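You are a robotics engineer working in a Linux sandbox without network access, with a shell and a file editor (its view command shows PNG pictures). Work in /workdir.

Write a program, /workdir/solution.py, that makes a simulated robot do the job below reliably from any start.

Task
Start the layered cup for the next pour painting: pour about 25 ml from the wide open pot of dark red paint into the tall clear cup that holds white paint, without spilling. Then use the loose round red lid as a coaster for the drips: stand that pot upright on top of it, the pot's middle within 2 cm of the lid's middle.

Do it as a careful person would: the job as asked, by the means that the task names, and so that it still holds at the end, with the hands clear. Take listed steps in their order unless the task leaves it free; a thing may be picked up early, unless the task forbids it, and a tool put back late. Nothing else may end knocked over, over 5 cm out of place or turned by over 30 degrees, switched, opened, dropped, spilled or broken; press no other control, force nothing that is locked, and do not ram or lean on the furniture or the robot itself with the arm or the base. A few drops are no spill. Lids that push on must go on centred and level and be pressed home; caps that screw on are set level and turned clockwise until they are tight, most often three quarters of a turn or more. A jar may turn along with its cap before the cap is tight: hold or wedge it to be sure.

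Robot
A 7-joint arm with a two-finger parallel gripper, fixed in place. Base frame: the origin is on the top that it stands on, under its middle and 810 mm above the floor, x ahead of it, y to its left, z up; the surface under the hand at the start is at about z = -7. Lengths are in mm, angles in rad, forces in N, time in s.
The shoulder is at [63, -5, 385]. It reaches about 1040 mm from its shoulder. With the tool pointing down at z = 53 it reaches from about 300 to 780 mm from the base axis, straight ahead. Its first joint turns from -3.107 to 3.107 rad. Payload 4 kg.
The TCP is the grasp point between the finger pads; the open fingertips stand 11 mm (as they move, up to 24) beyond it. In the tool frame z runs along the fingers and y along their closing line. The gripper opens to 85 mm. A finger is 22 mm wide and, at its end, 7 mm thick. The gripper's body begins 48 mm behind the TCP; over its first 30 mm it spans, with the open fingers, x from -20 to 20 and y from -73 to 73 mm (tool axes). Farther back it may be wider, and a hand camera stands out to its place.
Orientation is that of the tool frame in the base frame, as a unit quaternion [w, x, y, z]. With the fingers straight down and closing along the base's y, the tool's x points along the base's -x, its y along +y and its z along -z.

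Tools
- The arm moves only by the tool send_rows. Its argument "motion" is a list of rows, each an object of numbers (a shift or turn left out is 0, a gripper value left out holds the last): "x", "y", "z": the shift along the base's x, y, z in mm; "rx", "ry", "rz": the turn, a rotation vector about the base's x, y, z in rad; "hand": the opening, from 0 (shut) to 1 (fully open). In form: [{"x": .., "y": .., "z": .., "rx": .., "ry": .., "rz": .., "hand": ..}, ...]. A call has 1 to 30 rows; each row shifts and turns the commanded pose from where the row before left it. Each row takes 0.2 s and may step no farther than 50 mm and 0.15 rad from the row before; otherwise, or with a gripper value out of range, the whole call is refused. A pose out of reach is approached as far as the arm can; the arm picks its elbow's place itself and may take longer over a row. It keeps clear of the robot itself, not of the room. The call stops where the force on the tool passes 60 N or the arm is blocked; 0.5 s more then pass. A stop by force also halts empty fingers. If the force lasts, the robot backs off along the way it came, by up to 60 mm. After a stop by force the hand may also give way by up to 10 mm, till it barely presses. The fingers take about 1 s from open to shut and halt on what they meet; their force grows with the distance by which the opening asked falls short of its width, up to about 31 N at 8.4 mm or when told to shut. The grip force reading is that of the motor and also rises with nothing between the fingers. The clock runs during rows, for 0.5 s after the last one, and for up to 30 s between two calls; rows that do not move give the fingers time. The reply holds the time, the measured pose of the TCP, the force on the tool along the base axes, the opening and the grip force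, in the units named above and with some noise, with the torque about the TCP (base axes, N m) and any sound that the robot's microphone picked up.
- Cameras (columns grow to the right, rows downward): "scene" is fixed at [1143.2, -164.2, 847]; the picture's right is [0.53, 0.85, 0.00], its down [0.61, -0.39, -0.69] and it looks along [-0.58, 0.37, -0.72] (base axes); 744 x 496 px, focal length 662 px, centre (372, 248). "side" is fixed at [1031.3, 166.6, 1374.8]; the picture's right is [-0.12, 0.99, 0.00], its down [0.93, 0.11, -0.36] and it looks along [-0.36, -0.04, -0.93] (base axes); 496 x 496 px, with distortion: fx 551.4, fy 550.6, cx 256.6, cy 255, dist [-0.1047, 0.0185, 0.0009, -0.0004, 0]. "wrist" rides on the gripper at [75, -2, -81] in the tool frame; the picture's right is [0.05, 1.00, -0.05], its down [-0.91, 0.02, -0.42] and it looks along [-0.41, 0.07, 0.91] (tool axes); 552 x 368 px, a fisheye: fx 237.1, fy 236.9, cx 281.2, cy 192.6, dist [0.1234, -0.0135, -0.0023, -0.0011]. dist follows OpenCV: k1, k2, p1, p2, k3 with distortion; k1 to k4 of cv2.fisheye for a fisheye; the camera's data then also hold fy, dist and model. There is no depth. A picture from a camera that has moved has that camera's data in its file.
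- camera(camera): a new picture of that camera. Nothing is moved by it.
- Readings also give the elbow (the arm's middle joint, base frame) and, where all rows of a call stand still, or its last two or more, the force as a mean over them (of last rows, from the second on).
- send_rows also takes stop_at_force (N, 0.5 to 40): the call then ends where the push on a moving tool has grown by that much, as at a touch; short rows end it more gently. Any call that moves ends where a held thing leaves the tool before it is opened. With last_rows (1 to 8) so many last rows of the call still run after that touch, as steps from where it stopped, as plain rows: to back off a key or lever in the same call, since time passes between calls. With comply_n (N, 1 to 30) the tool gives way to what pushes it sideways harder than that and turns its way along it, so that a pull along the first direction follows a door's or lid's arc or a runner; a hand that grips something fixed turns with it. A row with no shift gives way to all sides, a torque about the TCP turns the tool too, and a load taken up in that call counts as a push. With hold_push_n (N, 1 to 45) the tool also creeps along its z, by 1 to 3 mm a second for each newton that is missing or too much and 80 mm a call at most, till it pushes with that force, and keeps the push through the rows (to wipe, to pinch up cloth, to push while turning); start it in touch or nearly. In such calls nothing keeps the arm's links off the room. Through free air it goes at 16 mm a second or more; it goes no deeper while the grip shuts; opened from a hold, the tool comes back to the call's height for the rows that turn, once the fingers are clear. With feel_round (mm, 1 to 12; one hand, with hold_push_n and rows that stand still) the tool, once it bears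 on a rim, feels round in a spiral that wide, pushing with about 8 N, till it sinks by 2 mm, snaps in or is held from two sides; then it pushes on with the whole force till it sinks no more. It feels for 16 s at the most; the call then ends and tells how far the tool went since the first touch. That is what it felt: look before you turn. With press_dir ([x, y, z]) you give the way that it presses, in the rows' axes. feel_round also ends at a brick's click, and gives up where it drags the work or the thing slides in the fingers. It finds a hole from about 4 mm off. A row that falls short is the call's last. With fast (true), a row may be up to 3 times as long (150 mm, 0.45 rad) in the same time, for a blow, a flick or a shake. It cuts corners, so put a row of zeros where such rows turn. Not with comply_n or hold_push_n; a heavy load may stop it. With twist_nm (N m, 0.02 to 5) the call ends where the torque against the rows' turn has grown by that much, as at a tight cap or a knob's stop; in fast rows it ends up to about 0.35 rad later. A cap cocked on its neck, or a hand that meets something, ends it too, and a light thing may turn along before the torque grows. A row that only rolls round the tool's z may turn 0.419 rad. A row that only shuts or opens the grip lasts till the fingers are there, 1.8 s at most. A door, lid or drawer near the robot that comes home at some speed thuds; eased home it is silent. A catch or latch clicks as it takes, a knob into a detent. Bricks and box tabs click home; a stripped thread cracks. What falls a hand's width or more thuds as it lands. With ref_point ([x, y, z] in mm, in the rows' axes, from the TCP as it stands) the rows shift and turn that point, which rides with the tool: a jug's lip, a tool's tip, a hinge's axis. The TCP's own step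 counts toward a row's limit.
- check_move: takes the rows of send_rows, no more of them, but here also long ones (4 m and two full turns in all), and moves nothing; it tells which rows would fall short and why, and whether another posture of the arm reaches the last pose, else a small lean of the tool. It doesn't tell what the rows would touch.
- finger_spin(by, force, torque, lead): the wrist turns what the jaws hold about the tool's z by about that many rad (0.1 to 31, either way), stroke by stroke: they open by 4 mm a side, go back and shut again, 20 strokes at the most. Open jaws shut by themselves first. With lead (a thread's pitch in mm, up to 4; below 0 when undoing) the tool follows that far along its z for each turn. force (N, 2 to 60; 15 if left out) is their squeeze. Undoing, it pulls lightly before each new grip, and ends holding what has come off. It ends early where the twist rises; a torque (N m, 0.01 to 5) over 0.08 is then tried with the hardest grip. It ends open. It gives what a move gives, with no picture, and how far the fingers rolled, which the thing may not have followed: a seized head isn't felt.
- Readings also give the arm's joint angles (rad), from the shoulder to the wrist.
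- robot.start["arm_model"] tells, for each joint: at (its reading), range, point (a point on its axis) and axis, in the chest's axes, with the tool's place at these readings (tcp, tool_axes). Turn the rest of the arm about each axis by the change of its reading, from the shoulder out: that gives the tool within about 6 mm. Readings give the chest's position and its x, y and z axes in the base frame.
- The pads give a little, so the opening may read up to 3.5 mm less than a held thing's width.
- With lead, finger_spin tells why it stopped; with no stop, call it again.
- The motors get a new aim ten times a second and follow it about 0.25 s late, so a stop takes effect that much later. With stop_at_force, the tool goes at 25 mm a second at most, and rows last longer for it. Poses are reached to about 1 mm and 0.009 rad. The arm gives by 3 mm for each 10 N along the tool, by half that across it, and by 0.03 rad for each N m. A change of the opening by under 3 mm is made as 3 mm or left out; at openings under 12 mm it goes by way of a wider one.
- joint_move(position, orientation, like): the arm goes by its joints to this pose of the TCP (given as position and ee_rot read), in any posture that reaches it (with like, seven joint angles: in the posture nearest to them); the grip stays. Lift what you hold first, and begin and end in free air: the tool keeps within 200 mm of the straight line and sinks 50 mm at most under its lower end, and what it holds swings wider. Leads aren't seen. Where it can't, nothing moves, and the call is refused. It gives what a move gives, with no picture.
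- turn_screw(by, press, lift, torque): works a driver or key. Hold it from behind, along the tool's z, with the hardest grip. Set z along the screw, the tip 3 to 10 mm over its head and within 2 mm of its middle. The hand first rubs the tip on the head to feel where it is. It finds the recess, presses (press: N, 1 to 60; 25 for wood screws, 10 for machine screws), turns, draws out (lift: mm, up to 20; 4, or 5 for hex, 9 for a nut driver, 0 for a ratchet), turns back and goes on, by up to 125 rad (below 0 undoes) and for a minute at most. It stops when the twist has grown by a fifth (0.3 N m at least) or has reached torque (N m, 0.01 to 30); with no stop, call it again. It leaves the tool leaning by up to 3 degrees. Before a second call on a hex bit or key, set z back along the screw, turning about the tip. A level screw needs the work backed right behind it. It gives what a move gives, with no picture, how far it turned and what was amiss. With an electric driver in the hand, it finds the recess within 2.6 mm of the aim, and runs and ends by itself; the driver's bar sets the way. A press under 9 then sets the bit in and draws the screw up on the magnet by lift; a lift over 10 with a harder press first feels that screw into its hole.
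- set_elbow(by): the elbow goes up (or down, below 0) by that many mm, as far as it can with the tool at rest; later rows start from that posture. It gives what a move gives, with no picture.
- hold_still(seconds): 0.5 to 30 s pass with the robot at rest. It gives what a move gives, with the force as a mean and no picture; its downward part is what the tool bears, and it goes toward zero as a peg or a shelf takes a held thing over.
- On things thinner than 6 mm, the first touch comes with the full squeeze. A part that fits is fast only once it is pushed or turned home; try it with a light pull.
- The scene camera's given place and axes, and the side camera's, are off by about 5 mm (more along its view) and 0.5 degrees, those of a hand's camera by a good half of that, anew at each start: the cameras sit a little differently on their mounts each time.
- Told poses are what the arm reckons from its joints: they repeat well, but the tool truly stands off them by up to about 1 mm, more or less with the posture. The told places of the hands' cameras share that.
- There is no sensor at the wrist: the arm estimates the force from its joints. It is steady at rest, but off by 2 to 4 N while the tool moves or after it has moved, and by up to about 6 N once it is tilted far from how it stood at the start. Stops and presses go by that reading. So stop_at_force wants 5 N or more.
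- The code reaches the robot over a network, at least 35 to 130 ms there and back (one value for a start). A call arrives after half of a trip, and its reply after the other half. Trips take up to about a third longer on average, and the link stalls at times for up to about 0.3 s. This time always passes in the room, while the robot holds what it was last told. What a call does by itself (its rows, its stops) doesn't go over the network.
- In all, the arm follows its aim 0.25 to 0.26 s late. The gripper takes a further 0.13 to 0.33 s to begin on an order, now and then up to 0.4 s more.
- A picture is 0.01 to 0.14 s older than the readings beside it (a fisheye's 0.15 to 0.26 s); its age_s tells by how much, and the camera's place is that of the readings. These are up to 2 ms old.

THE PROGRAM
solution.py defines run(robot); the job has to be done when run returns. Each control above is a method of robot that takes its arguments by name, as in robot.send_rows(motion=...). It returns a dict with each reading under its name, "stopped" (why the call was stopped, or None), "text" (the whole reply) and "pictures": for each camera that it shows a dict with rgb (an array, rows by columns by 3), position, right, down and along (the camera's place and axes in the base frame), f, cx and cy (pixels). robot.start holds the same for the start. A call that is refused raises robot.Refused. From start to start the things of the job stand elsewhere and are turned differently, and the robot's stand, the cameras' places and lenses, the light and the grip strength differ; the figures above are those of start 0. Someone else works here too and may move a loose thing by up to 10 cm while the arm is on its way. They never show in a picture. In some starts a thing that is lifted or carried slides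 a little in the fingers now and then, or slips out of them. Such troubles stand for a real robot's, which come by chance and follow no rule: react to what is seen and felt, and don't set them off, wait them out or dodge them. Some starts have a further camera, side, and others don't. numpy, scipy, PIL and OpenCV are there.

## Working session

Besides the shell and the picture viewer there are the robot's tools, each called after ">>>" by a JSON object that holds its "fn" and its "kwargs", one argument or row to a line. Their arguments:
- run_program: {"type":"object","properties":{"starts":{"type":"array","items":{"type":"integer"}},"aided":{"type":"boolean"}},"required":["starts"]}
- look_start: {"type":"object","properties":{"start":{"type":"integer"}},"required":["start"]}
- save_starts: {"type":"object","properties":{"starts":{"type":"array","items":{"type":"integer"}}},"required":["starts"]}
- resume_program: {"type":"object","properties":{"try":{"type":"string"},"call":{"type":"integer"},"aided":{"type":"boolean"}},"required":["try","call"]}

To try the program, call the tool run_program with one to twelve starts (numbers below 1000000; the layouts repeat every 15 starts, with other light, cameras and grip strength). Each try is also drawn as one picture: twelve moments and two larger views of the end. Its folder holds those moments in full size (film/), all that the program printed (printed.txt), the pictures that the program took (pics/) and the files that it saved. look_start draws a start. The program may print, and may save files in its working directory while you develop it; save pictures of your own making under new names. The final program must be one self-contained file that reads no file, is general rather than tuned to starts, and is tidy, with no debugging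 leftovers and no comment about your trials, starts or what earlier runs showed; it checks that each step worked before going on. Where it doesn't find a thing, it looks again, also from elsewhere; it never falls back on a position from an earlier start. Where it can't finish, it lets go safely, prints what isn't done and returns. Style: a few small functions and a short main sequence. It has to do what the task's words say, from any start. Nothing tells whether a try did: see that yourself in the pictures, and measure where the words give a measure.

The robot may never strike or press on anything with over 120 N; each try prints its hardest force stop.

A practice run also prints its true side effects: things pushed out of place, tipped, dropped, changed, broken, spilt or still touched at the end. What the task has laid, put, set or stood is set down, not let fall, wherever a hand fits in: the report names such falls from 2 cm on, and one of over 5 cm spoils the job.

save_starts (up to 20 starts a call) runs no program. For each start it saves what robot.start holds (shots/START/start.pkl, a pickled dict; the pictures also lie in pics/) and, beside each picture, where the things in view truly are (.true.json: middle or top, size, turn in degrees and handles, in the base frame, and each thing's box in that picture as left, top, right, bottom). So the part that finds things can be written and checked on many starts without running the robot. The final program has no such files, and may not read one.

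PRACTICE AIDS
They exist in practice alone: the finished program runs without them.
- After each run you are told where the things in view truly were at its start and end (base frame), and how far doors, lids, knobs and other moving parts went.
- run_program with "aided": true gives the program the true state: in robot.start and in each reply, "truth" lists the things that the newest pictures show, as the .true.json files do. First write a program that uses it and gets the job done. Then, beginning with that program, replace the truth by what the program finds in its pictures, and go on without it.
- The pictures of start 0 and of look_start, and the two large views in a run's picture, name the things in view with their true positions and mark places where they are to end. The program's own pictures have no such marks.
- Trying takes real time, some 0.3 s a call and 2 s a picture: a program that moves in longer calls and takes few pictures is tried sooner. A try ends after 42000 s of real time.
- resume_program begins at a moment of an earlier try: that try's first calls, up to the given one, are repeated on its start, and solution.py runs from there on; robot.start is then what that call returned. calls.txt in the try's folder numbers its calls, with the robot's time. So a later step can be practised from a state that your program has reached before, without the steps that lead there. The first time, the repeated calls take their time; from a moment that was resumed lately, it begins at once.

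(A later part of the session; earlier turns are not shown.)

View /workdir/v/scene0.png

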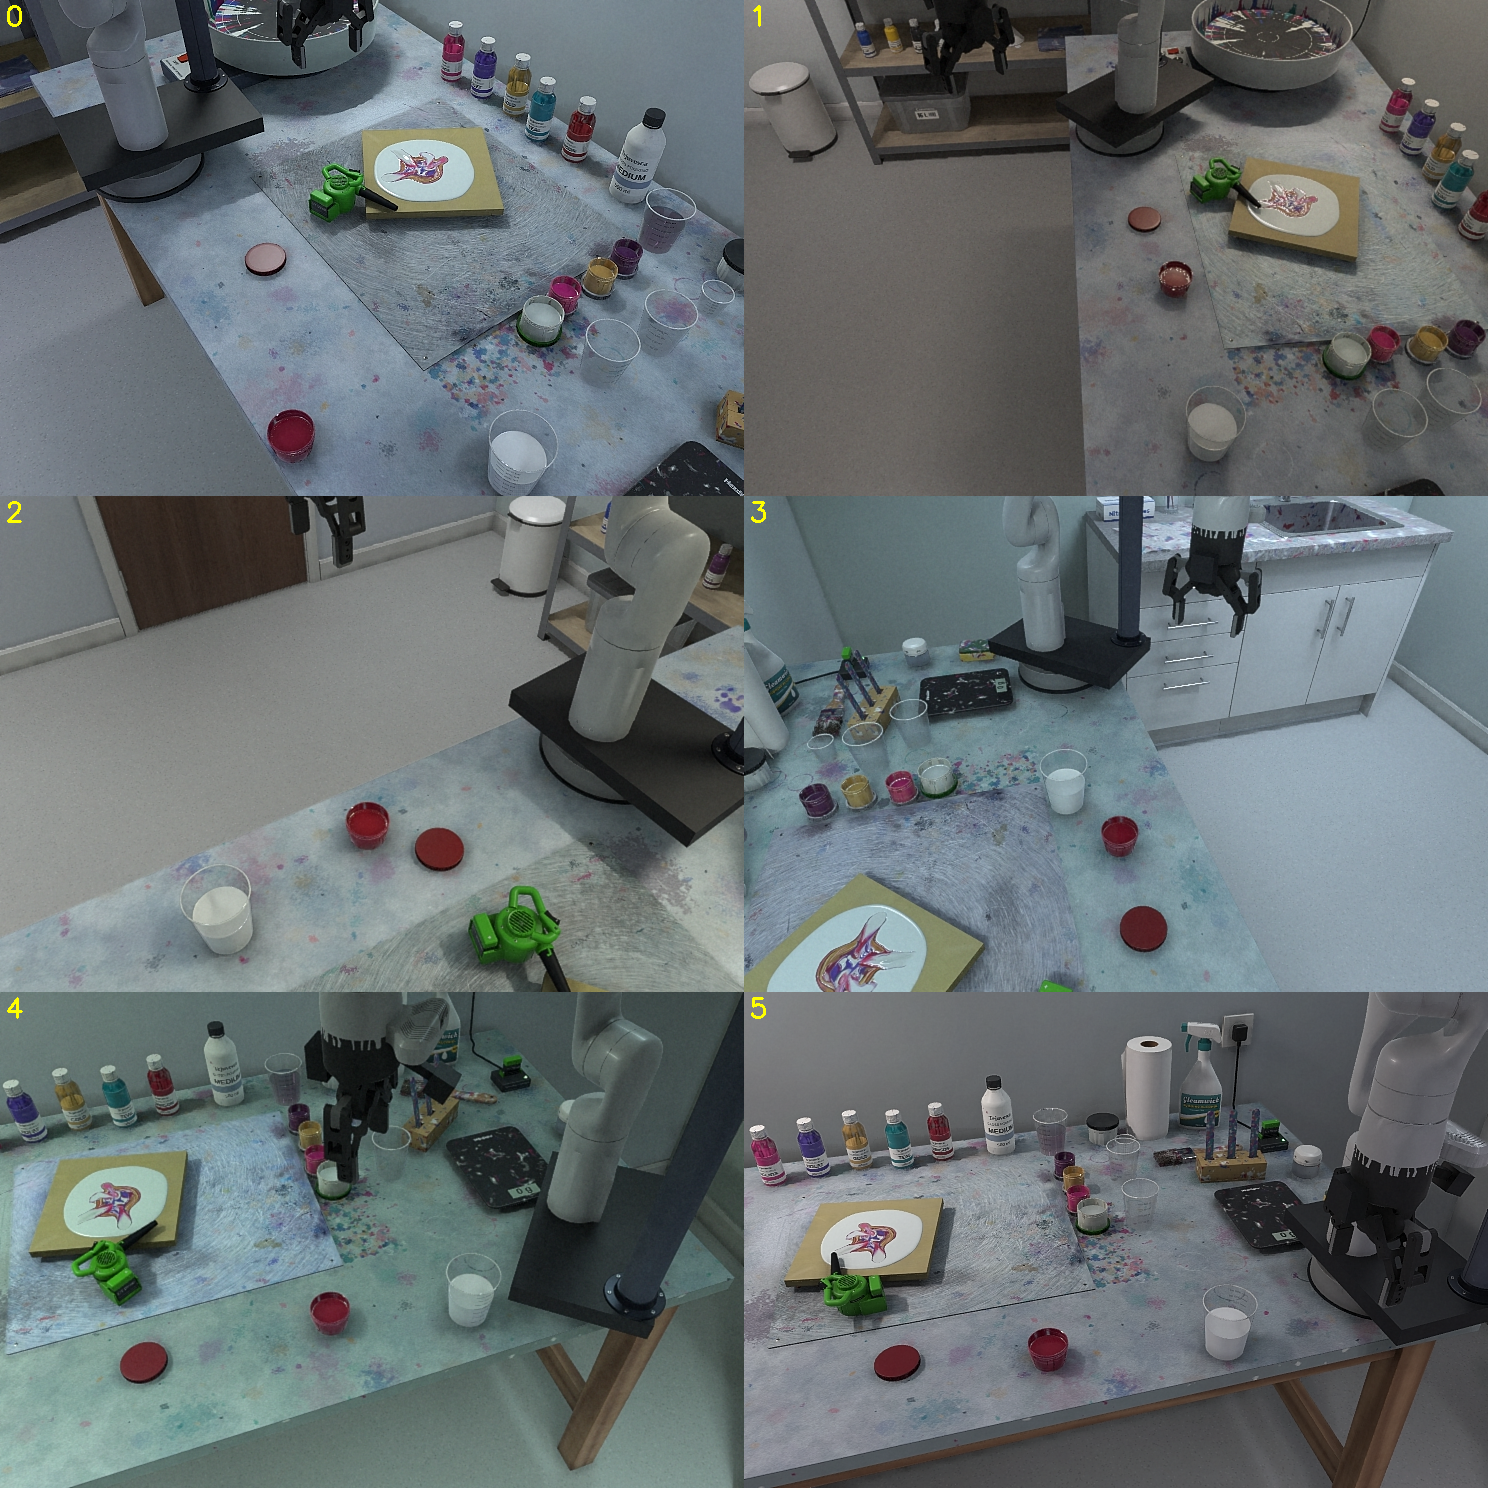

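View /workdir/v/scene1.png

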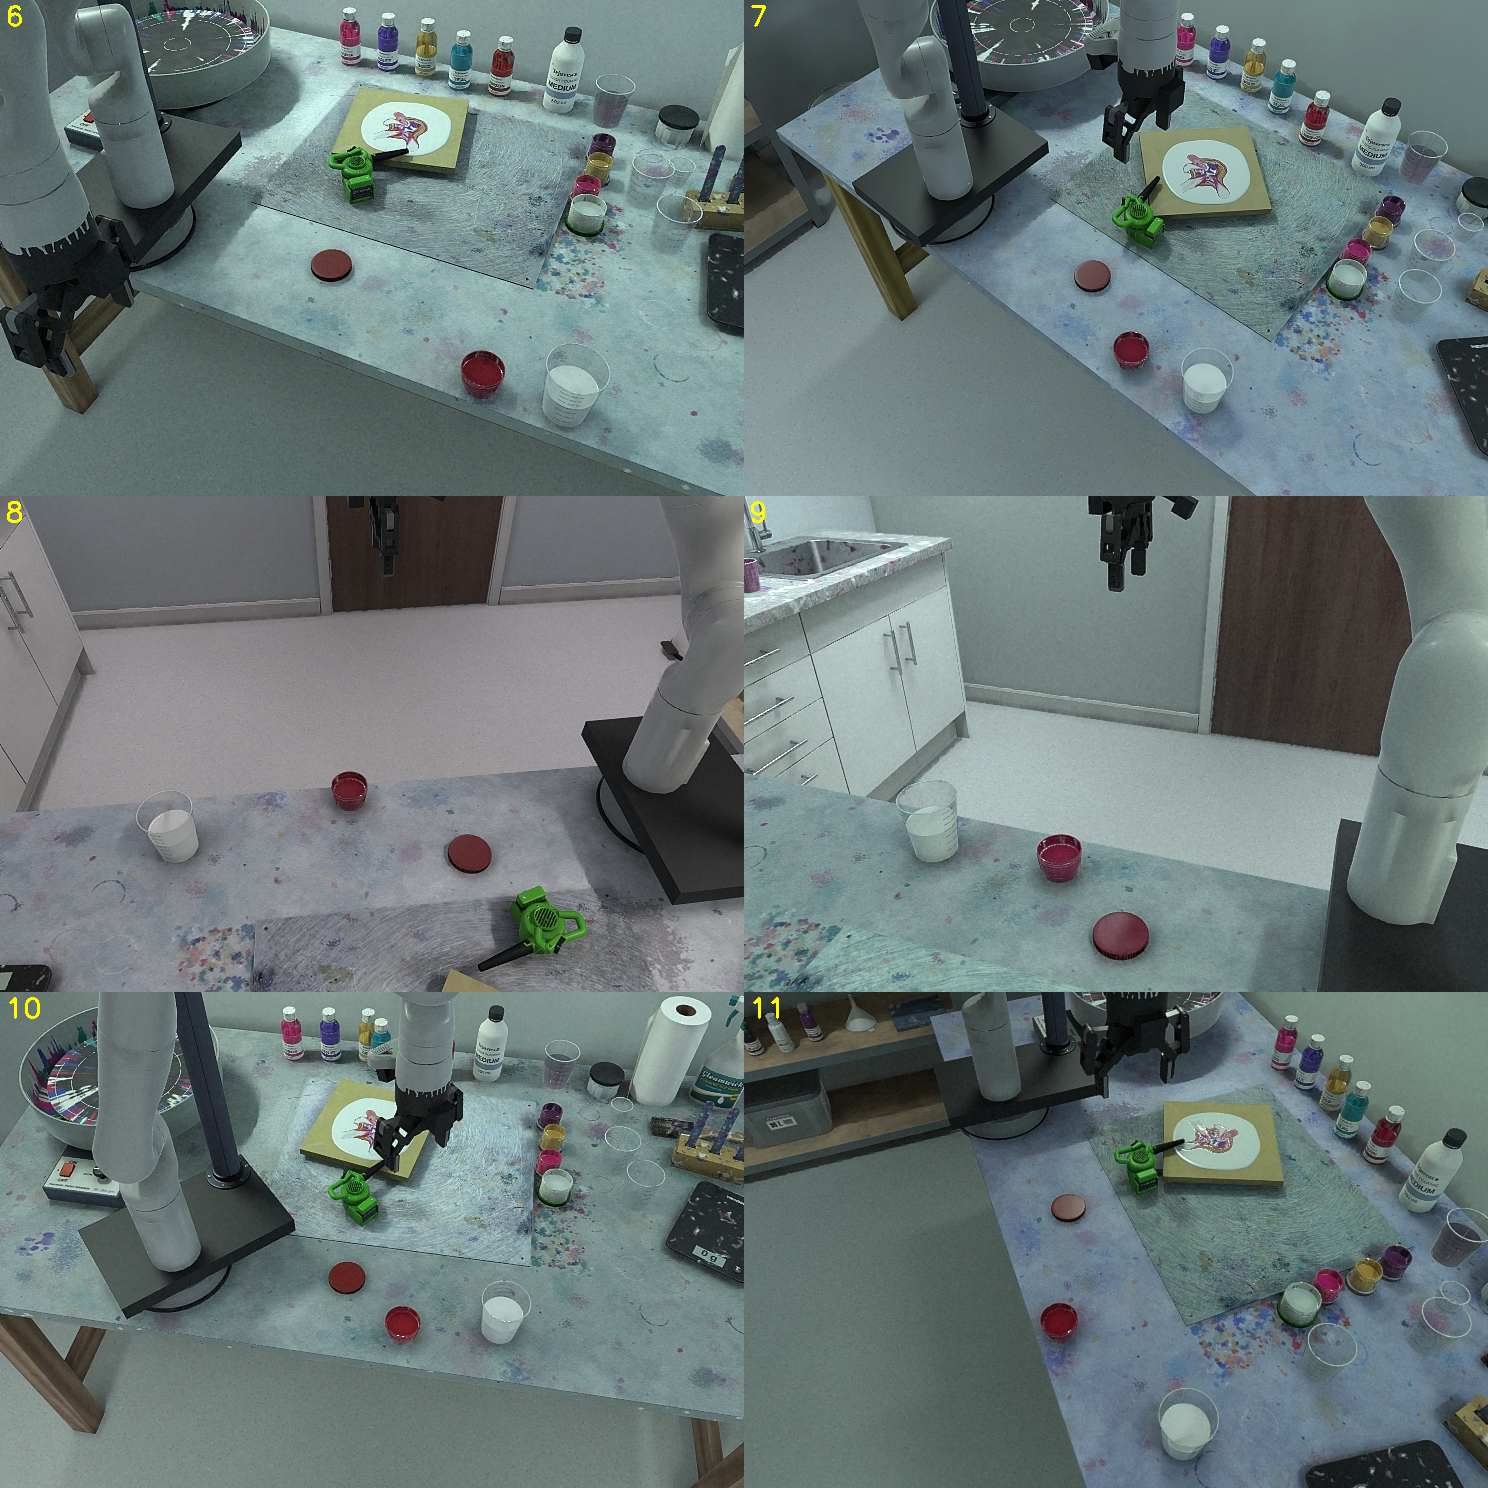

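View /workdir/v/scene2.png

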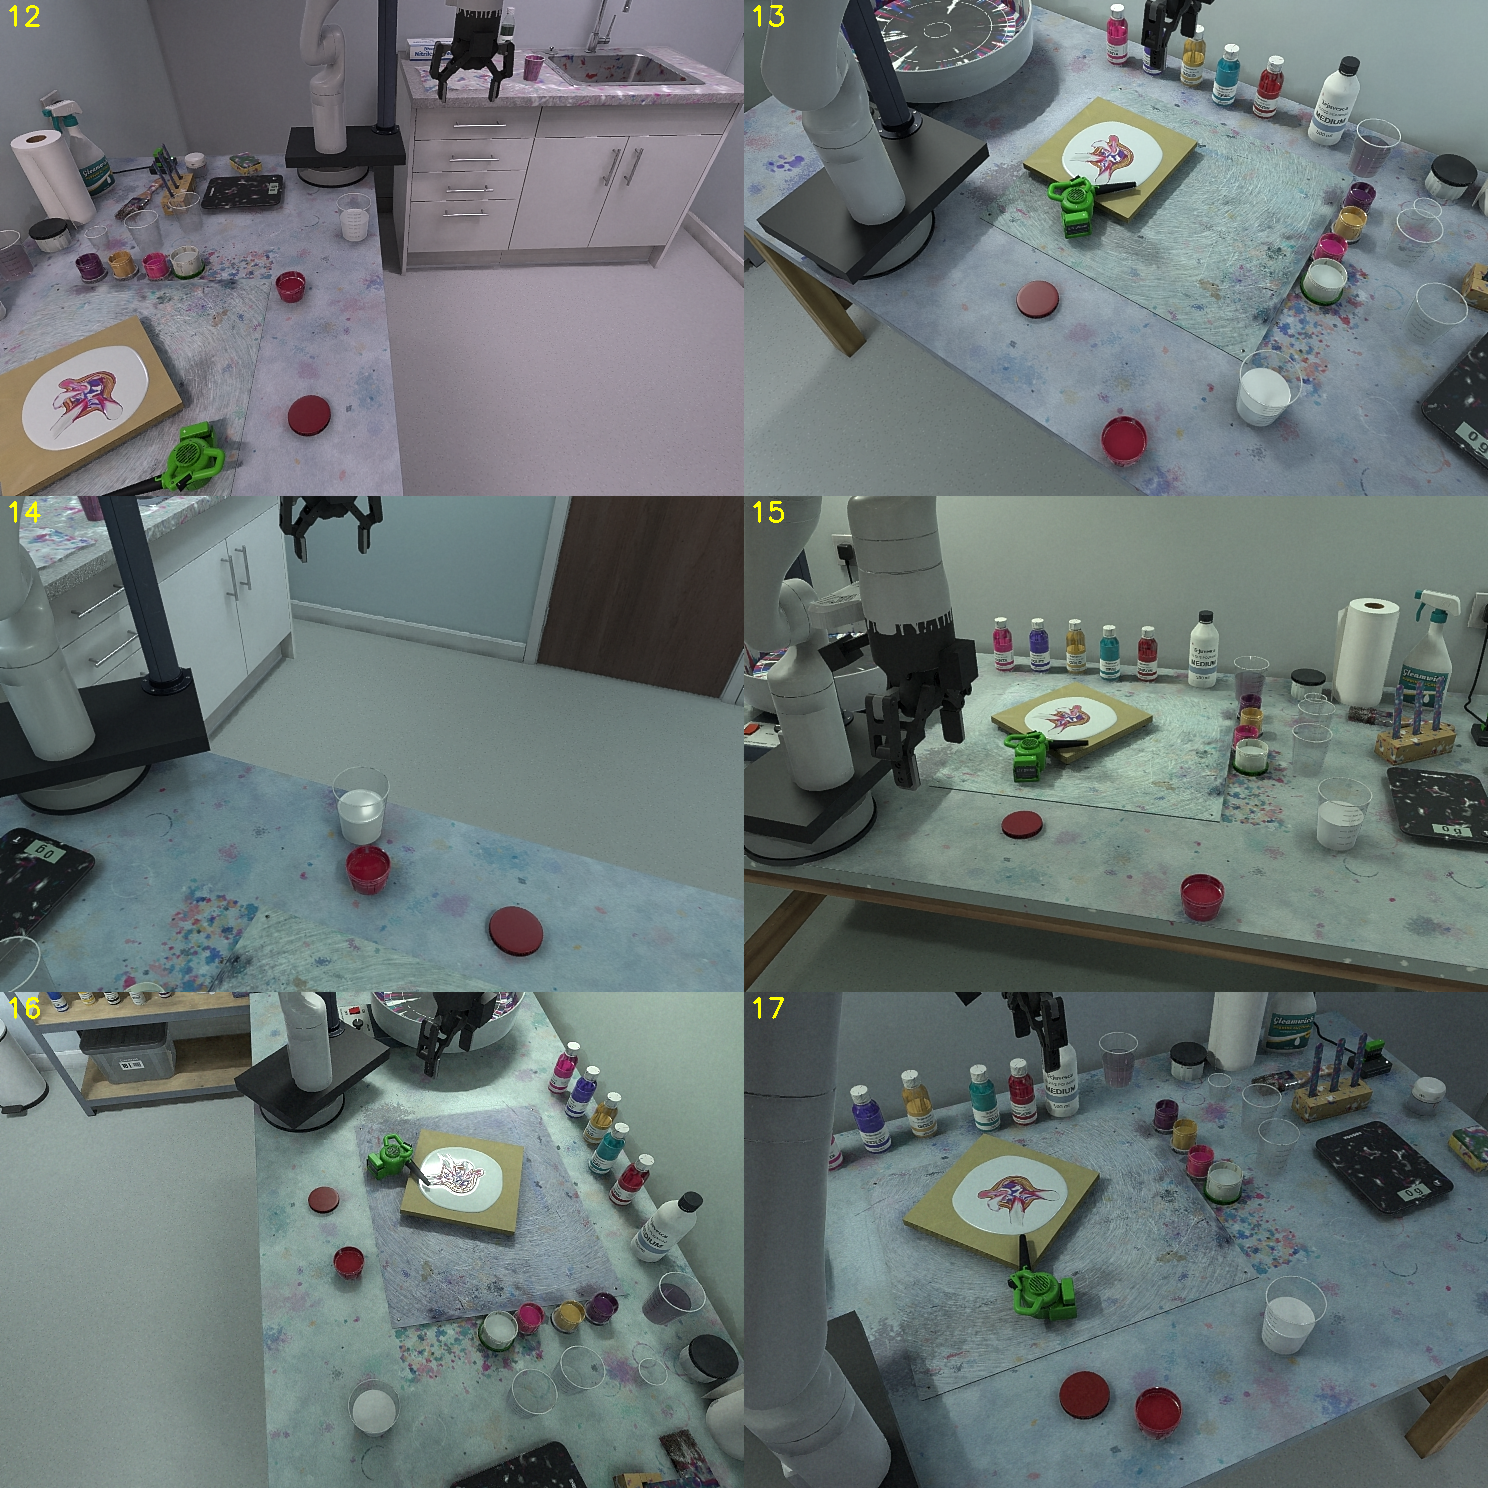

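View /workdir/v/wrist0.png

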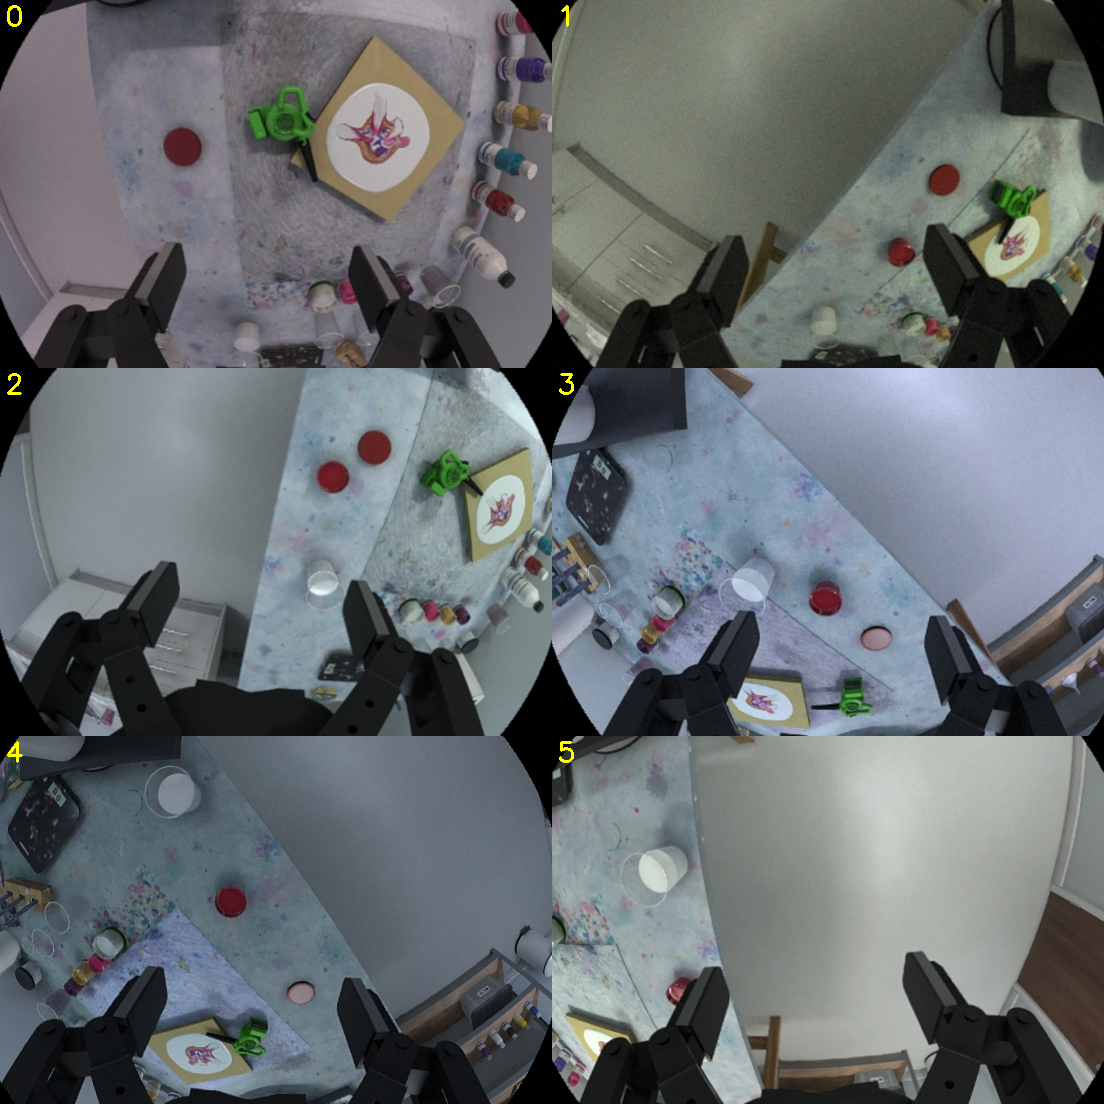

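```bash
cd /workdir; python3 -c "
import pickle,numpy as np
from scipy.spatial.transform import Rotation as R
np.set_printoptions(precision=2,suppress=True,linewidth=200)
for i in range(20):
    s=pickle.load(open(f'shots/{i}/start.pkl','rb'))
    w=s['pictures']['wrist'];q=s['ee_rot'];M=R.from_quat(q[1:]+q[:1]).as_matrix()
    sd=s['pictures']['side'];sc=s['pictures']['scene']
    print(i,M.T@(w['position']-s['position']),M.T@w['along'],w['f'],w['rgb'].shape[:2],w.get('model'),'|',sc['f'],sc['rgb'].shape[:2],sc.get('model'),'|',sd['position'],sd['f'],sd['rgb'].shape[:2])
    print('      ',s['joint angles'])
import cv2
a=cv2.imread('shots/4/pics/000_scene.png')[0:200,280:480];b=cv2.imread('shots/15/pics/000_scene.png')[40:300,20:280];c=cv2.imread('shots/5/pics/000_scene.png')[100:330,514:744]
cv2.imwrite('v/a.png',np.hstack([cv2.resize((255*(x/255.)**0.6).astype('uint8'),(500,500),interpolation=cv2.INTER_CUBIC) for x in (a,b,c)]))
ims=[cv2.resize(cv2.imread(f'shots/{i}/pics/000_side.png'),(372,372),interpolation=cv2.INTER_AREA) for i in range(1,13)]
cv2.imwrite('v/b.png',np.vstack([np.hstack(ims[j:j+4]) for j in (0,4,8)]))
"
```

```text
0 [ 74.4   -1.95 -80.4 ] [-0.41  0.07  0.91] 237.1 (368, 552) fisheye | 662.3 (496, 744) None | [1031.3  166.6 1374.8] 551.4 (496, 496)
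       [0.545, 0.25, -0.22, 1.81, 0.061, 1.087, 2.356]
1 [ 75.6    2.06 -81.5 ] [-0.38 -0.06  0.92] 250.8 (368, 552) fisheye | 543.9 (496, 744) None | [ 777.2 -569.9 1381.6] 561.5 (496, 496)
       [-1.374, 0.353, 0.066, 1.517, -0.024, 1.274, -1.698]
2 [ 74.46   1.36 -82.45] [-0.5   0.03  0.87] 247.5 (368, 552) fisheye | 629.4 (496, 744) None | [ 422.    12.  1362.9] 597.7 (496, 496)
       [-0.213, 0.239, 0.4, 1.538, -0.094, 1.386, -2.517]
3 [ 80.4   2.5 -80.1] [-0.39 -0.03  0.92] 251.1 (368, 552) fisheye | 502.5 (496, 744) None | [421.4 159.  998.4] 505.4 (496, 496)
       [1.129, 0.496, -0.103, 1.415, 0.052, 1.234, 1.904]
4 [ 76.4   3.4 -85.9] [-0.39  0.02  0.92] 254.4 (368, 552) fisheye | 651.0 (496, 744) None | [ 508.7   57.2 1090.8] 528.2 (496, 496)
       [0.941, 0.297, -0.061, 1.428, 0.017, 1.419, 2.138]
5 [ 76.66   3.56 -81.34] [-0.45  0.05  0.89] 258.1 (368, 552) fisheye | 681.4 (496, 744) None | [ 618.2  233.9 1134.6] 422.9 (496, 496)
       [0.82, 0.318, -0.091, 1.655, 0.03, 1.171, 2.224]
6 [ 83.3    2.43 -85.91] [-0.39  0.02  0.92] 253.5 (368, 552) fisheye | 681.4 (496, 744) None | [ 278.5  -26.7 1053.7] 395.9 (496, 496)
       [-0.834, 0.522, 0.213, 1.393, -0.11, 1.236, -2.087]
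7 [ 81.7   5.5 -80.7] [-0.41 -0.03  0.91] 239.4 (368, 552) fisheye | 681.4 (496, 744) None | [ 490.4 -105.2 1356.2] 621.9 (496, 496)
       [-0.475, 0.464, -1.066, 1.45, 0.405, 1.463, 2.552]
8 [ 78.9   3.7 -79.2] [-0.48 -0.05  0.88] 267.7 (368, 552) fisheye | 579.0 (496, 744) None | [ 469.4    3.7 1096.3] 392.1 (496, 496)
       [-0.284, 0.485, 0.494, 1.379, -0.229, 1.335, -2.358]
9 [ 76.4  -1.6 -84.4] [-0.47  0.01  0.88] 254.8 (368, 552) fisheye | 599.6 (496, 744) None | [ 773.    67.9 1310.7] 603.6 (496, 496)
       [-0.209, 0.44, 0.482, 1.442, -0.206, 1.309, -2.436]
10 [ 77.6   -1.24 -82.1 ] [-0.5  -0.05  0.87] 247.9 (368, 552) fisheye | 681.4 (496, 744) None | [541.7 351.8 958.2] 546.3 (496, 496)
       [0.869, 0.33, -0.108, 1.602, 0.037, 1.213, 2.159]
11 [ 74.89  -3.15 -79.4 ] [-0.39 -0.04  0.92] 250.0 (368, 552) fisheye | 552.2 (496, 744) None | [ 391.7 -413.2 1382. ] 615.8 (496, 496)
       [-0.258, 0.6, -0.969, 1.288, 0.485, 1.494, 2.48]
12 [ 77.34   5.16 -79.64] [-0.37 -0.05  0.93] 237.6 (368, 552) fisheye | 450.9 (496, 744) None | [ 373.7   79.6 1123.5] 607.4 (496, 496)
       [0.422, 0.471, -0.297, 1.297, 0.134, 1.391, 2.429]
13 [ 78.2    5.33 -83.81] [-0.39 -0.03  0.92] 263.1 (368, 552) fisheye | 585.1 (496, 744) None | [ 927.1  101.7 1298.3] 619.7 (496, 496)
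       [0.576, 0.469, -0.155, 1.382, 0.073, 1.297, 2.407]
14 [ 77.1  -5.4 -85.4] [-0.48 -0.05  0.88] 238.4 (368, 552) fisheye | 592.4 (496, 744) None | [348.3 170.3 977.1] 523.9 (496, 496)
       [1.454, 0.38, -0.084, 1.522, 0.033, 1.239, 1.599]
15 [ 81.5  -1.6 -86.3] [-0.37 -0.03  0.93] 257.6 (368, 552) fisheye | 681.4 (496, 744) None | [ 750.7   57.8 1149.5] 357.3 (496, 496)
       [-0.34, 0.482, 0.459, 1.368, -0.213, 1.34, -2.34]
16 [ 79.3  -2.7 -86. ] [-0.43 -0.01  0.9 ] 231.8 (368, 552) fisheye | 482.9 (496, 744) None | [ 863.2  -72.2 1358.5] 609.5 (496, 496)
       [2.135, -0.853, 1.363, 1.656, 0.834, 1.67, 2.377]
17 [ 84.03  -3.53 -83.68] [-0.45  0.01  0.89] 262.0 (368, 552) fisheye | 639.7 (496, 744) None | [ 751.1  114.6 1339.9] 597.7 (496, 496)
       [0.469, 0.482, -0.258, 1.347, 0.122, 1.326, 2.414]
18 [ 81.    -0.99 -85.7 ] [-0.41  0.01  0.91] 268.9 (368, 552) fisheye | 681.4 (496, 744) None | [573.5 520.2 990.3] 450.5 (496, 496)
       [1.295, 0.365, -0.11, 1.62, 0.042, 1.159, 1.726]
19 [ 77.1  -5.5 -82.7] [-0.36 -0.    0.93] 239.9 (368, 552) fisheye | 621.4 (496, 744) None | [ 138.9  479.3 1132.8] 600.2 (496, 496)
       [1.51, 0.384, -0.112, 1.48, 0.044, 1.281, 1.518]
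```

View /workdir/v/a.png

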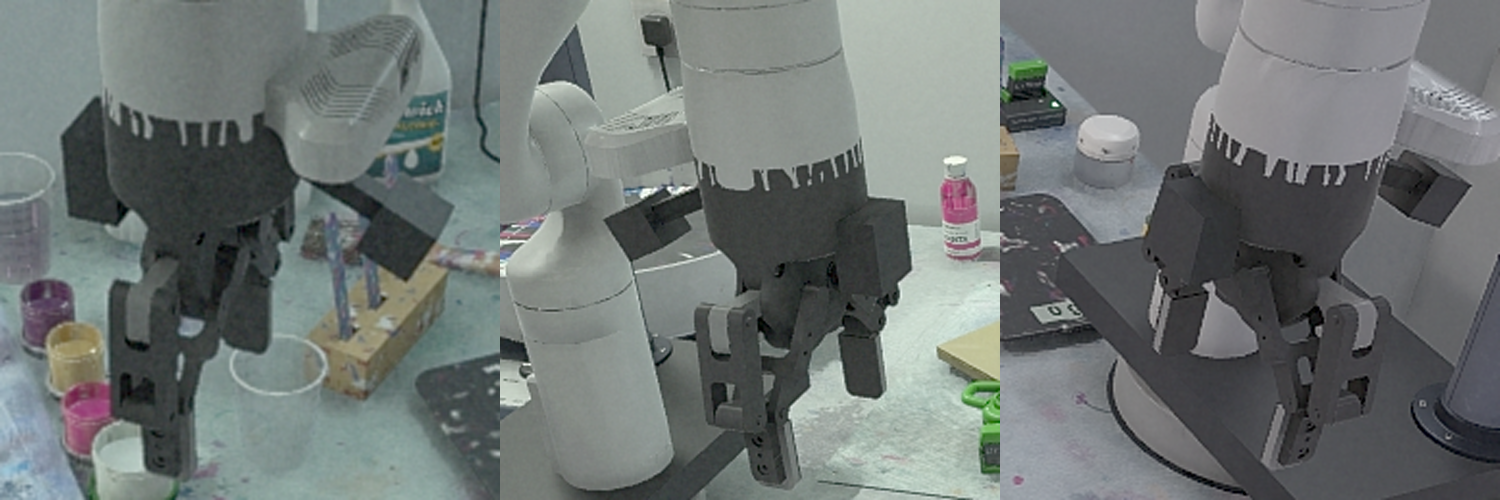

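View /workdir/v/b.png

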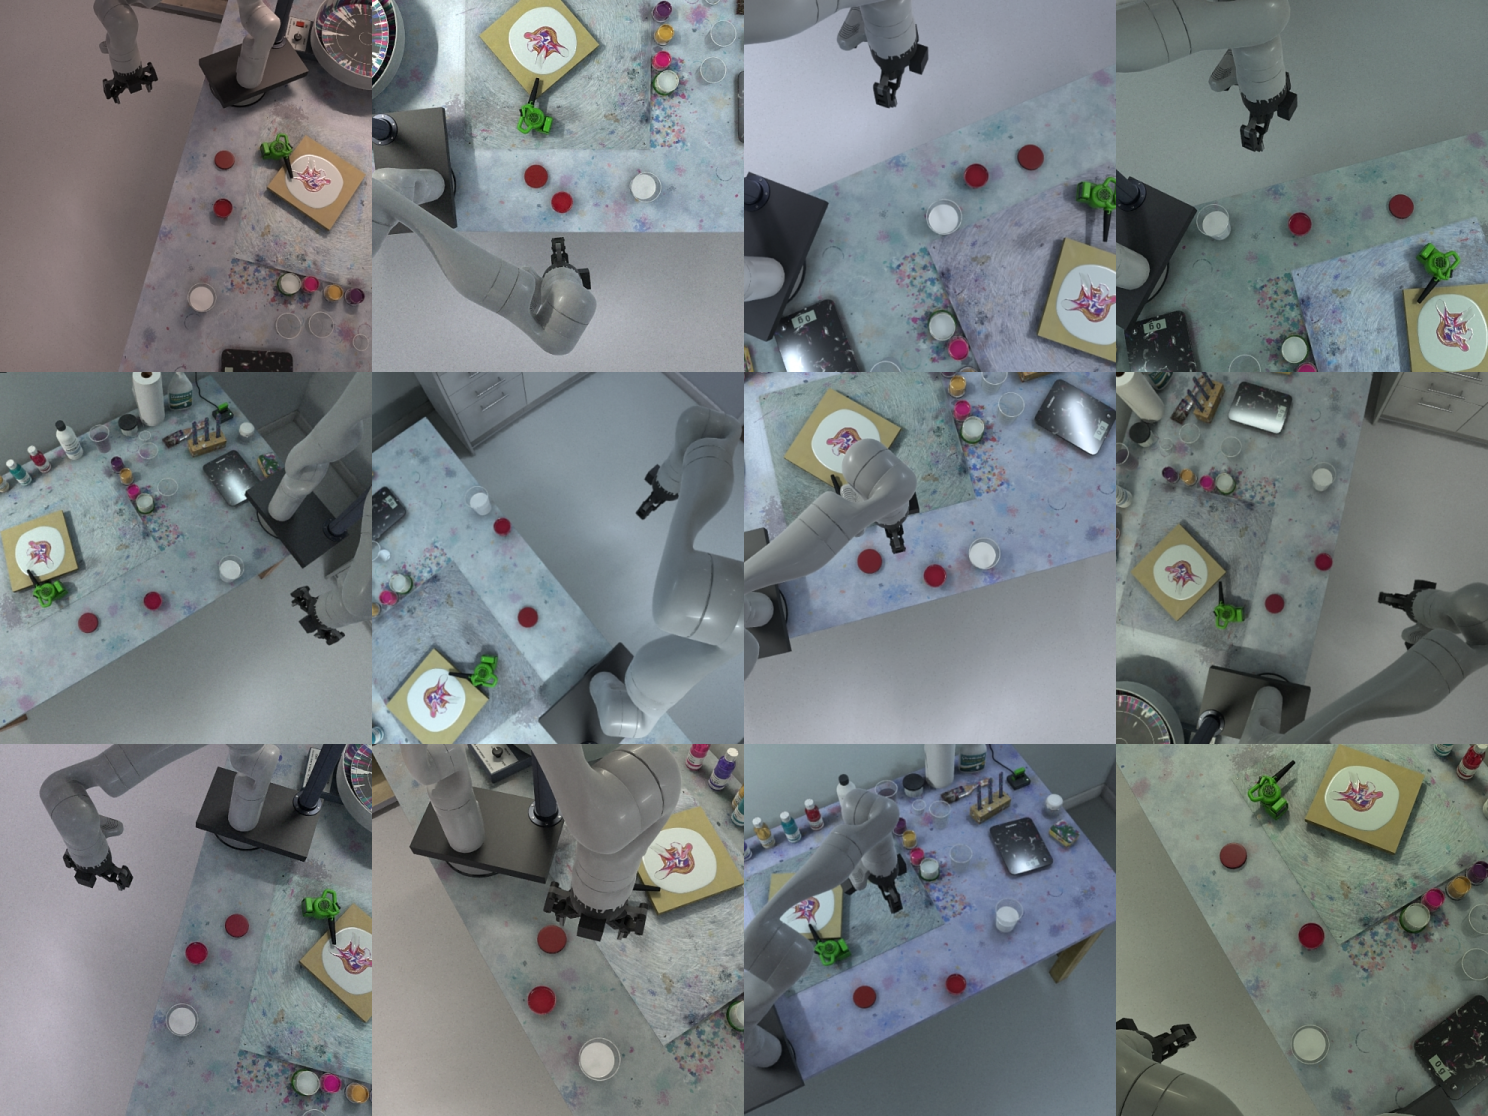

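```bash
cd /workdir; cat > solution.py <<'E'
import numpy as np, json
from scipy.spatial.transform import Rotation as Rot
def pose(r):
    q=r['ee_rot']; return np.array(r['position'],float), Rot.from_quat([*q[1:],q[0]]).as_matrix()
def frame(az,al):
    f=np.array([np.cos(az),np.sin(az),0]);u=np.array([0,0,1.])
    z=f*np.sin(al)-u*np.cos(al);x=f*np.cos(al)+u*np.sin(al)
    return np.c_[x,np.cross(z,x),z]
class A:
    def __init__(s,robot): s.r=robot; s.p,s.R=pose(robot.start); s.last=robot.start
    def go(s,p,R=None,step=30,turn=.12,hand=None,**k):
        R=s.R if R is None else R
        d=np.array(p)-s.p; w=Rot.from_matrix(R@s.R.T).as_rotvec()
        n=max(1,int(np.ceil(max(np.linalg.norm(d)/step,np.linalg.norm(w)/turn))))
        row=dict(zip(['x','y','z','rx','ry','rz'],map(float,np.r_[d,w]/n)))
        if hand is not None: row['hand']=hand
        rows=[row]*n
        for i in range(0,n,30): s.last=s.r.send_rows(motion=rows[i:i+30],**k)
        s.p,s.R=np.array(p,float),R
        pp,RR=pose(s.last)
        print('go',np.round(p,1),'err',np.round(pp-s.p,1),np.round(Rot.from_matrix(RR@R.T).as_rotvec(),4),s.last['stopped'],s.last['contact_force'],s.last['opening'],s.last['grasp_force'],s.last['time_s'],list(s.last['pictures']))
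        return s.last
def run(robot):
    T={t['name']:t for t in robot.start['truth']}
    print(json.dumps(robot.start['truth']))
    pot,cup,lid=[np.array(T[n]['centre']) for n in ('crimson paint pot','white paint cup','crimson paint lid')]
    z0=T['crimson paint pot']['foot_top_z'][0]
    a=A(robot); az=np.arctan2(pot[1],pot[0]-60); R=frame(az,np.radians(45))
    g=np.r_[pot[:2],z0+26]
    q=Rot.from_matrix(R).as_quat()
    r=robot.joint_move(position=list(g+[0,0,200]),orientation=[q[3],*q[:3]])
    print(r['text']); a.p,a.R=pose(r)
    r=robot.camera(camera='wrist'); print(r.keys(), r['text'])
    for h in (100,50,0):
        r=a.go(g+[0,0,h],R); robot.camera(camera='wrist')
    print(r['text'])
    a.go(g,hand=0.); r=robot.camera(camera='wrist');robot.camera(camera='scene')
    a.go(g+[0,0,140],step=10);robot.camera(camera='wrist')
    f=np.array([np.cos(az),np.sin(az),0]); ax=np.cross([0,0,1],f)
    lip=R.T@(f*31+[0,0,16])
    L=np.r_[cup[:2],z0+100]-f*8
    for th in (0,10,20,25,30,35,40,45,50,55,30,0):
        t=np.radians(th); Rt=Rot.from_rotvec(ax*t).as_matrix()@R
        a.go(L+[0,0,15+42*np.cos(t)]-Rt@lip,Rt,step=10,turn=.03)
        r=robot.camera(camera='wrist')
        if th>=30:
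            r=robot.hold_still(seconds=3); print(r['contact_force'],r['ft_torque'])
            r=robot.camera(camera='wrist'); robot.camera(camera='scene')
        print(th,json.dumps([t for t in r['truth'] if 'paint ' in t['name']]))
    a.go(np.r_[lid[:2],a.p[2]],step=15)
    a.go(np.r_[lid[:2],z0+26+11+15],step=10)
    r=a.go(np.r_[lid[:2],z0+26+11-4],step=2,stop_at_force=6)
    print(r['text']);a.p,a.R=pose(r)
    a.go(a.p,hand=1.)
    a.go(a.p+[0,0,100]); robot.camera(camera='wrist')
E
```

```text
(no output)
```

>>> {"fn": "run_program", "kwargs": {
  "starts": [9],
  "aided": true
}}

```text
start 9: the program crashed; ended at 0 s after 1 calls; force stops 0; side effects: none; picture: runs/002_start9/film.png
truly, at the start (base frame, mm): crimson paint pot middle [486.0, 0.0, 18.0], turned -1.0 degrees; white paint cup middle [685.0, 26.0, 47.0], turned -91.0 degrees; crimson paint lid middle [358.0, 85.0, 2.0], turned 18.0 degrees
truly, at the end (base frame, mm): crimson paint pot middle [486.0, 0.0, 18.0], turned -1.0 degrees; white paint cup middle [685.0, 26.0, 47.0], turned -91.0 degrees; crimson paint lid middle [358.0, 85.0, 2.0], turned 18.0 degrees
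[{"name": "crimson paint pot", "centre": [486.0, 0.0, 18.0], "size": [64.0, 62.0, 42.0], "yaw": -1.0, "tilt": 0, "foot_top_z": [-3.0, 39.0]}, {"name": "white paint cup", "centre": [685.0, 26.0, 47.0], "size": [84.0, 82.0, 100.0], "yaw": -91.0, "tilt": 0, "foot_top_z": [-3.0, 97.0]}, {"name": "crimson paint lid", "centre": [358.0, 85.0, 2.0], "size": [71.0, 71.0, 11.0], "yaw": 18.0, "tilt": 0, "foot_top_z": [-3.0, 8.0]}]
Traceback (most recent call last):
  File "solution.py", line 31, in run
    r=robot.joint_move(position=list(g+[0,0,200]),orientation=[q[3],*q[:3]])
Refused: it found no way there; nothing moved
```

```bash
cd /workdir; python3 - <<'E'
s=open('solution.py').read()
s=s.replace("np.radians(45)","np.radians(25)")
s=s.replace("f=np.array([np.cos(az),np.sin(az),0]); ax=","f=np.array([np.cos(az),np.sin(az),0])*(-1 if np.hypot(cup[0]-60,cup[1])>540 else 1); ax=")
s=s.replace("(0,10,20,25,30,35,40,45,50,55,30,0)","(0,10,20,25,30,35,40,45,30,0)")
s=s.replace("if 'paint ' in t['name']]","if 'paint ' in t['name'] and 'lid' not in t['name']]")
open('solution.py','w').write(s)
E
```

```text
(no output)
```

>>> {"fn": "run_program", "kwargs": {
  "starts": [9],
  "aided": true
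}}

```text
start 9: the program ran to its end; ended at 71 s after 54 calls; force stops 1, the hardest at 64 N; side effects: base cup was pushed out of place; picture: runs/003_start9/film.png
truly, at the start (base frame, mm): crimson paint pot middle [486.0, 0.0, 18.0], turned -1.0 degrees; white paint cup middle [685.0, 26.0, 47.0], turned -91.0 degrees; crimson paint lid middle [358.0, 85.0, 2.0], turned 18.0 degrees
truly, at the end (base frame, mm): crimson paint pot middle [514.0, 13.0, 18.0], turned 6.0 degrees; white paint cup middle [780.0, 61.0, 47.0], turned -77.0 degrees; crimson paint lid middle [358.0, 85.0, 2.0], turned 18.0 degrees; battery pack middle [237.0, 268.0, 29.0], turned 22.0 degrees; blower impeller middle [229.0, 311.0, 55.0], turned to -0.0 degrees (shut 0.0, open 360.0); mini blower middle [259.0, 318.0, 30.0], turned 22.0 degrees; blower switch middle [218.0, 349.0, 54.0], turned to 8.0 degrees (shut 8.0, open -8.0); wet painted panel middle [348.0, 459.0, 14.0], turned -25.0 degrees
truly, parts that move: blower impeller turns from 0 (shut) to 360 (open) degrees: -0 at the start, -0 to -0 on the way, -0 at the end; blower switch turns from 8 (shut) to -8 (open) degrees: 8 at the start, 8 to 8 on the way, 8 at the end
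"centre": [514.0, 13.0, 18.0], "size": [64.0, 62.0, 42.0], "yaw": 6.0, "tilt": 0, "foot_top_z": [-3.0, 39.0]}, {"name": "white paint cup", "centre": [780.0, 61.0, 47.0], "size": [84.0, 82.0, 100.0], "yaw": -77.0, "tilt": 0, "foot_top_z": [-3.0, 97.0]}, {"name": "thin white paint pot", "centre": [730.0, 402.0, 22.0], "size": [62.0, 61.0, 46.0], "yaw": 134.0, "tilt": 0, "foot_top_z": [-1.0, 45.0]}, {"name": "magenta paint pot", "centre": [710.0, 465.0, 22.0], "size": [48.0, 46.0, 46.0], "yaw": -62.0, "tilt": 0, "foot_top_z": [-1.0, 45.0]}]
go [724.  26. 138.] err [ -0.9  -2.6 -49.3] [-0.0011 -0.0012 -0.0043] None [2.9, 0.9, -0.4] 0.0 46.7 56.0 []
0 [{"name": "crimson paint pot", "centre": [514.0, 13.0, 18.0], "size": [64.0, 62.0, 42.0], "yaw": 6.0, "tilt": 0, "foot_top_z": [-3.0, 39.0]}, {"name": "white paint cup", "centre": [780.0, 61.0, 47.0], "size": [84.0, 82.0, 100.0], "yaw": -77.0, "tilt": 0, "foot_top_z": [-3.0, 97.0]}, {"name": "thin white paint pot", "centre": [730.0, 402.0, 22.0], "size": [62.0, 61.0, 46.0], "yaw": 134.0, "tilt": 0, "foot_top_z": [-1.0, 45.0]}, {"name": "magenta paint pot", "centre": [710.0, 465.0, 22.0], "size": [48.0, 46.0, 46.0], "yaw": -62.0, "tilt": 0, "foot_top_z": [-1.0, 45.0]}]
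go [358.  85. 138.] err [ 53.3  -8.7 -49.7] [ 0.0009 -0.0012 -0.0039] None [1.3, -0.7, 0.5] 0.0 46.1 64.3 []
go [358.  85.  49.] err [ 53.4  -8.7 -26. ] [ 0.002  -0.0197  0.0004] None [-8.0, -1.5, 58.5] 0.0 46.3 66.7 []
go [358.  85.  30.] err [53.2 -8.7 -6.8] [ 0.002  -0.0177  0.0004] stopped in row 2: the force on the tool passed its limit at 64 N (the readings are from after the stop); the commanded pose is now the measured one [-1.0, -0.5, 2.0] 0.0 46.4 67.6 []
time_s: 67.6
position: [411.2, 76.3, 23.2]
ee_rot: [-0.001, 0.974, 0.0, 0.225]
contact_force: [-1.0, -0.5, 2.0]
ft_torque: [0.1, 0.21, 0.04]
opening: 0.0
grasp_force: 46.4
joint angles: [-0.48, 1.731, -1.192, 2.505, 2.37, 1.7, -2.065]
elbow: [424.9, -199.9, 322.9]
joints allow a turn about the tool's z of: [1.222, -6.283]
chest position: [-0.2, -0.0, 384.9]
chest axes: [[1.0, 0.0, 0.0], [0.0, 1.0, 0.0], [0.0, 0.0, 1.0]]
stops so far: 1, the hardest at 64 N
stopped in row 2: the force on the tool passed its limit at 64 N (the readings are from after the stop); the commanded pose is now the measured one
go [411.2  76.3  23.2] err [ 0.2  0.1 -0.6] [0. 0. 0.] None [1.7, 0.7, 1.1] 85.3 0.0 69.6 []
go [411.2  76.3 123.2] err [  2.1   0.4 -50.7] [0. 0. 0.] None [1.3, -0.5, -0.6] 85.3 0.1 71.2 []
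```

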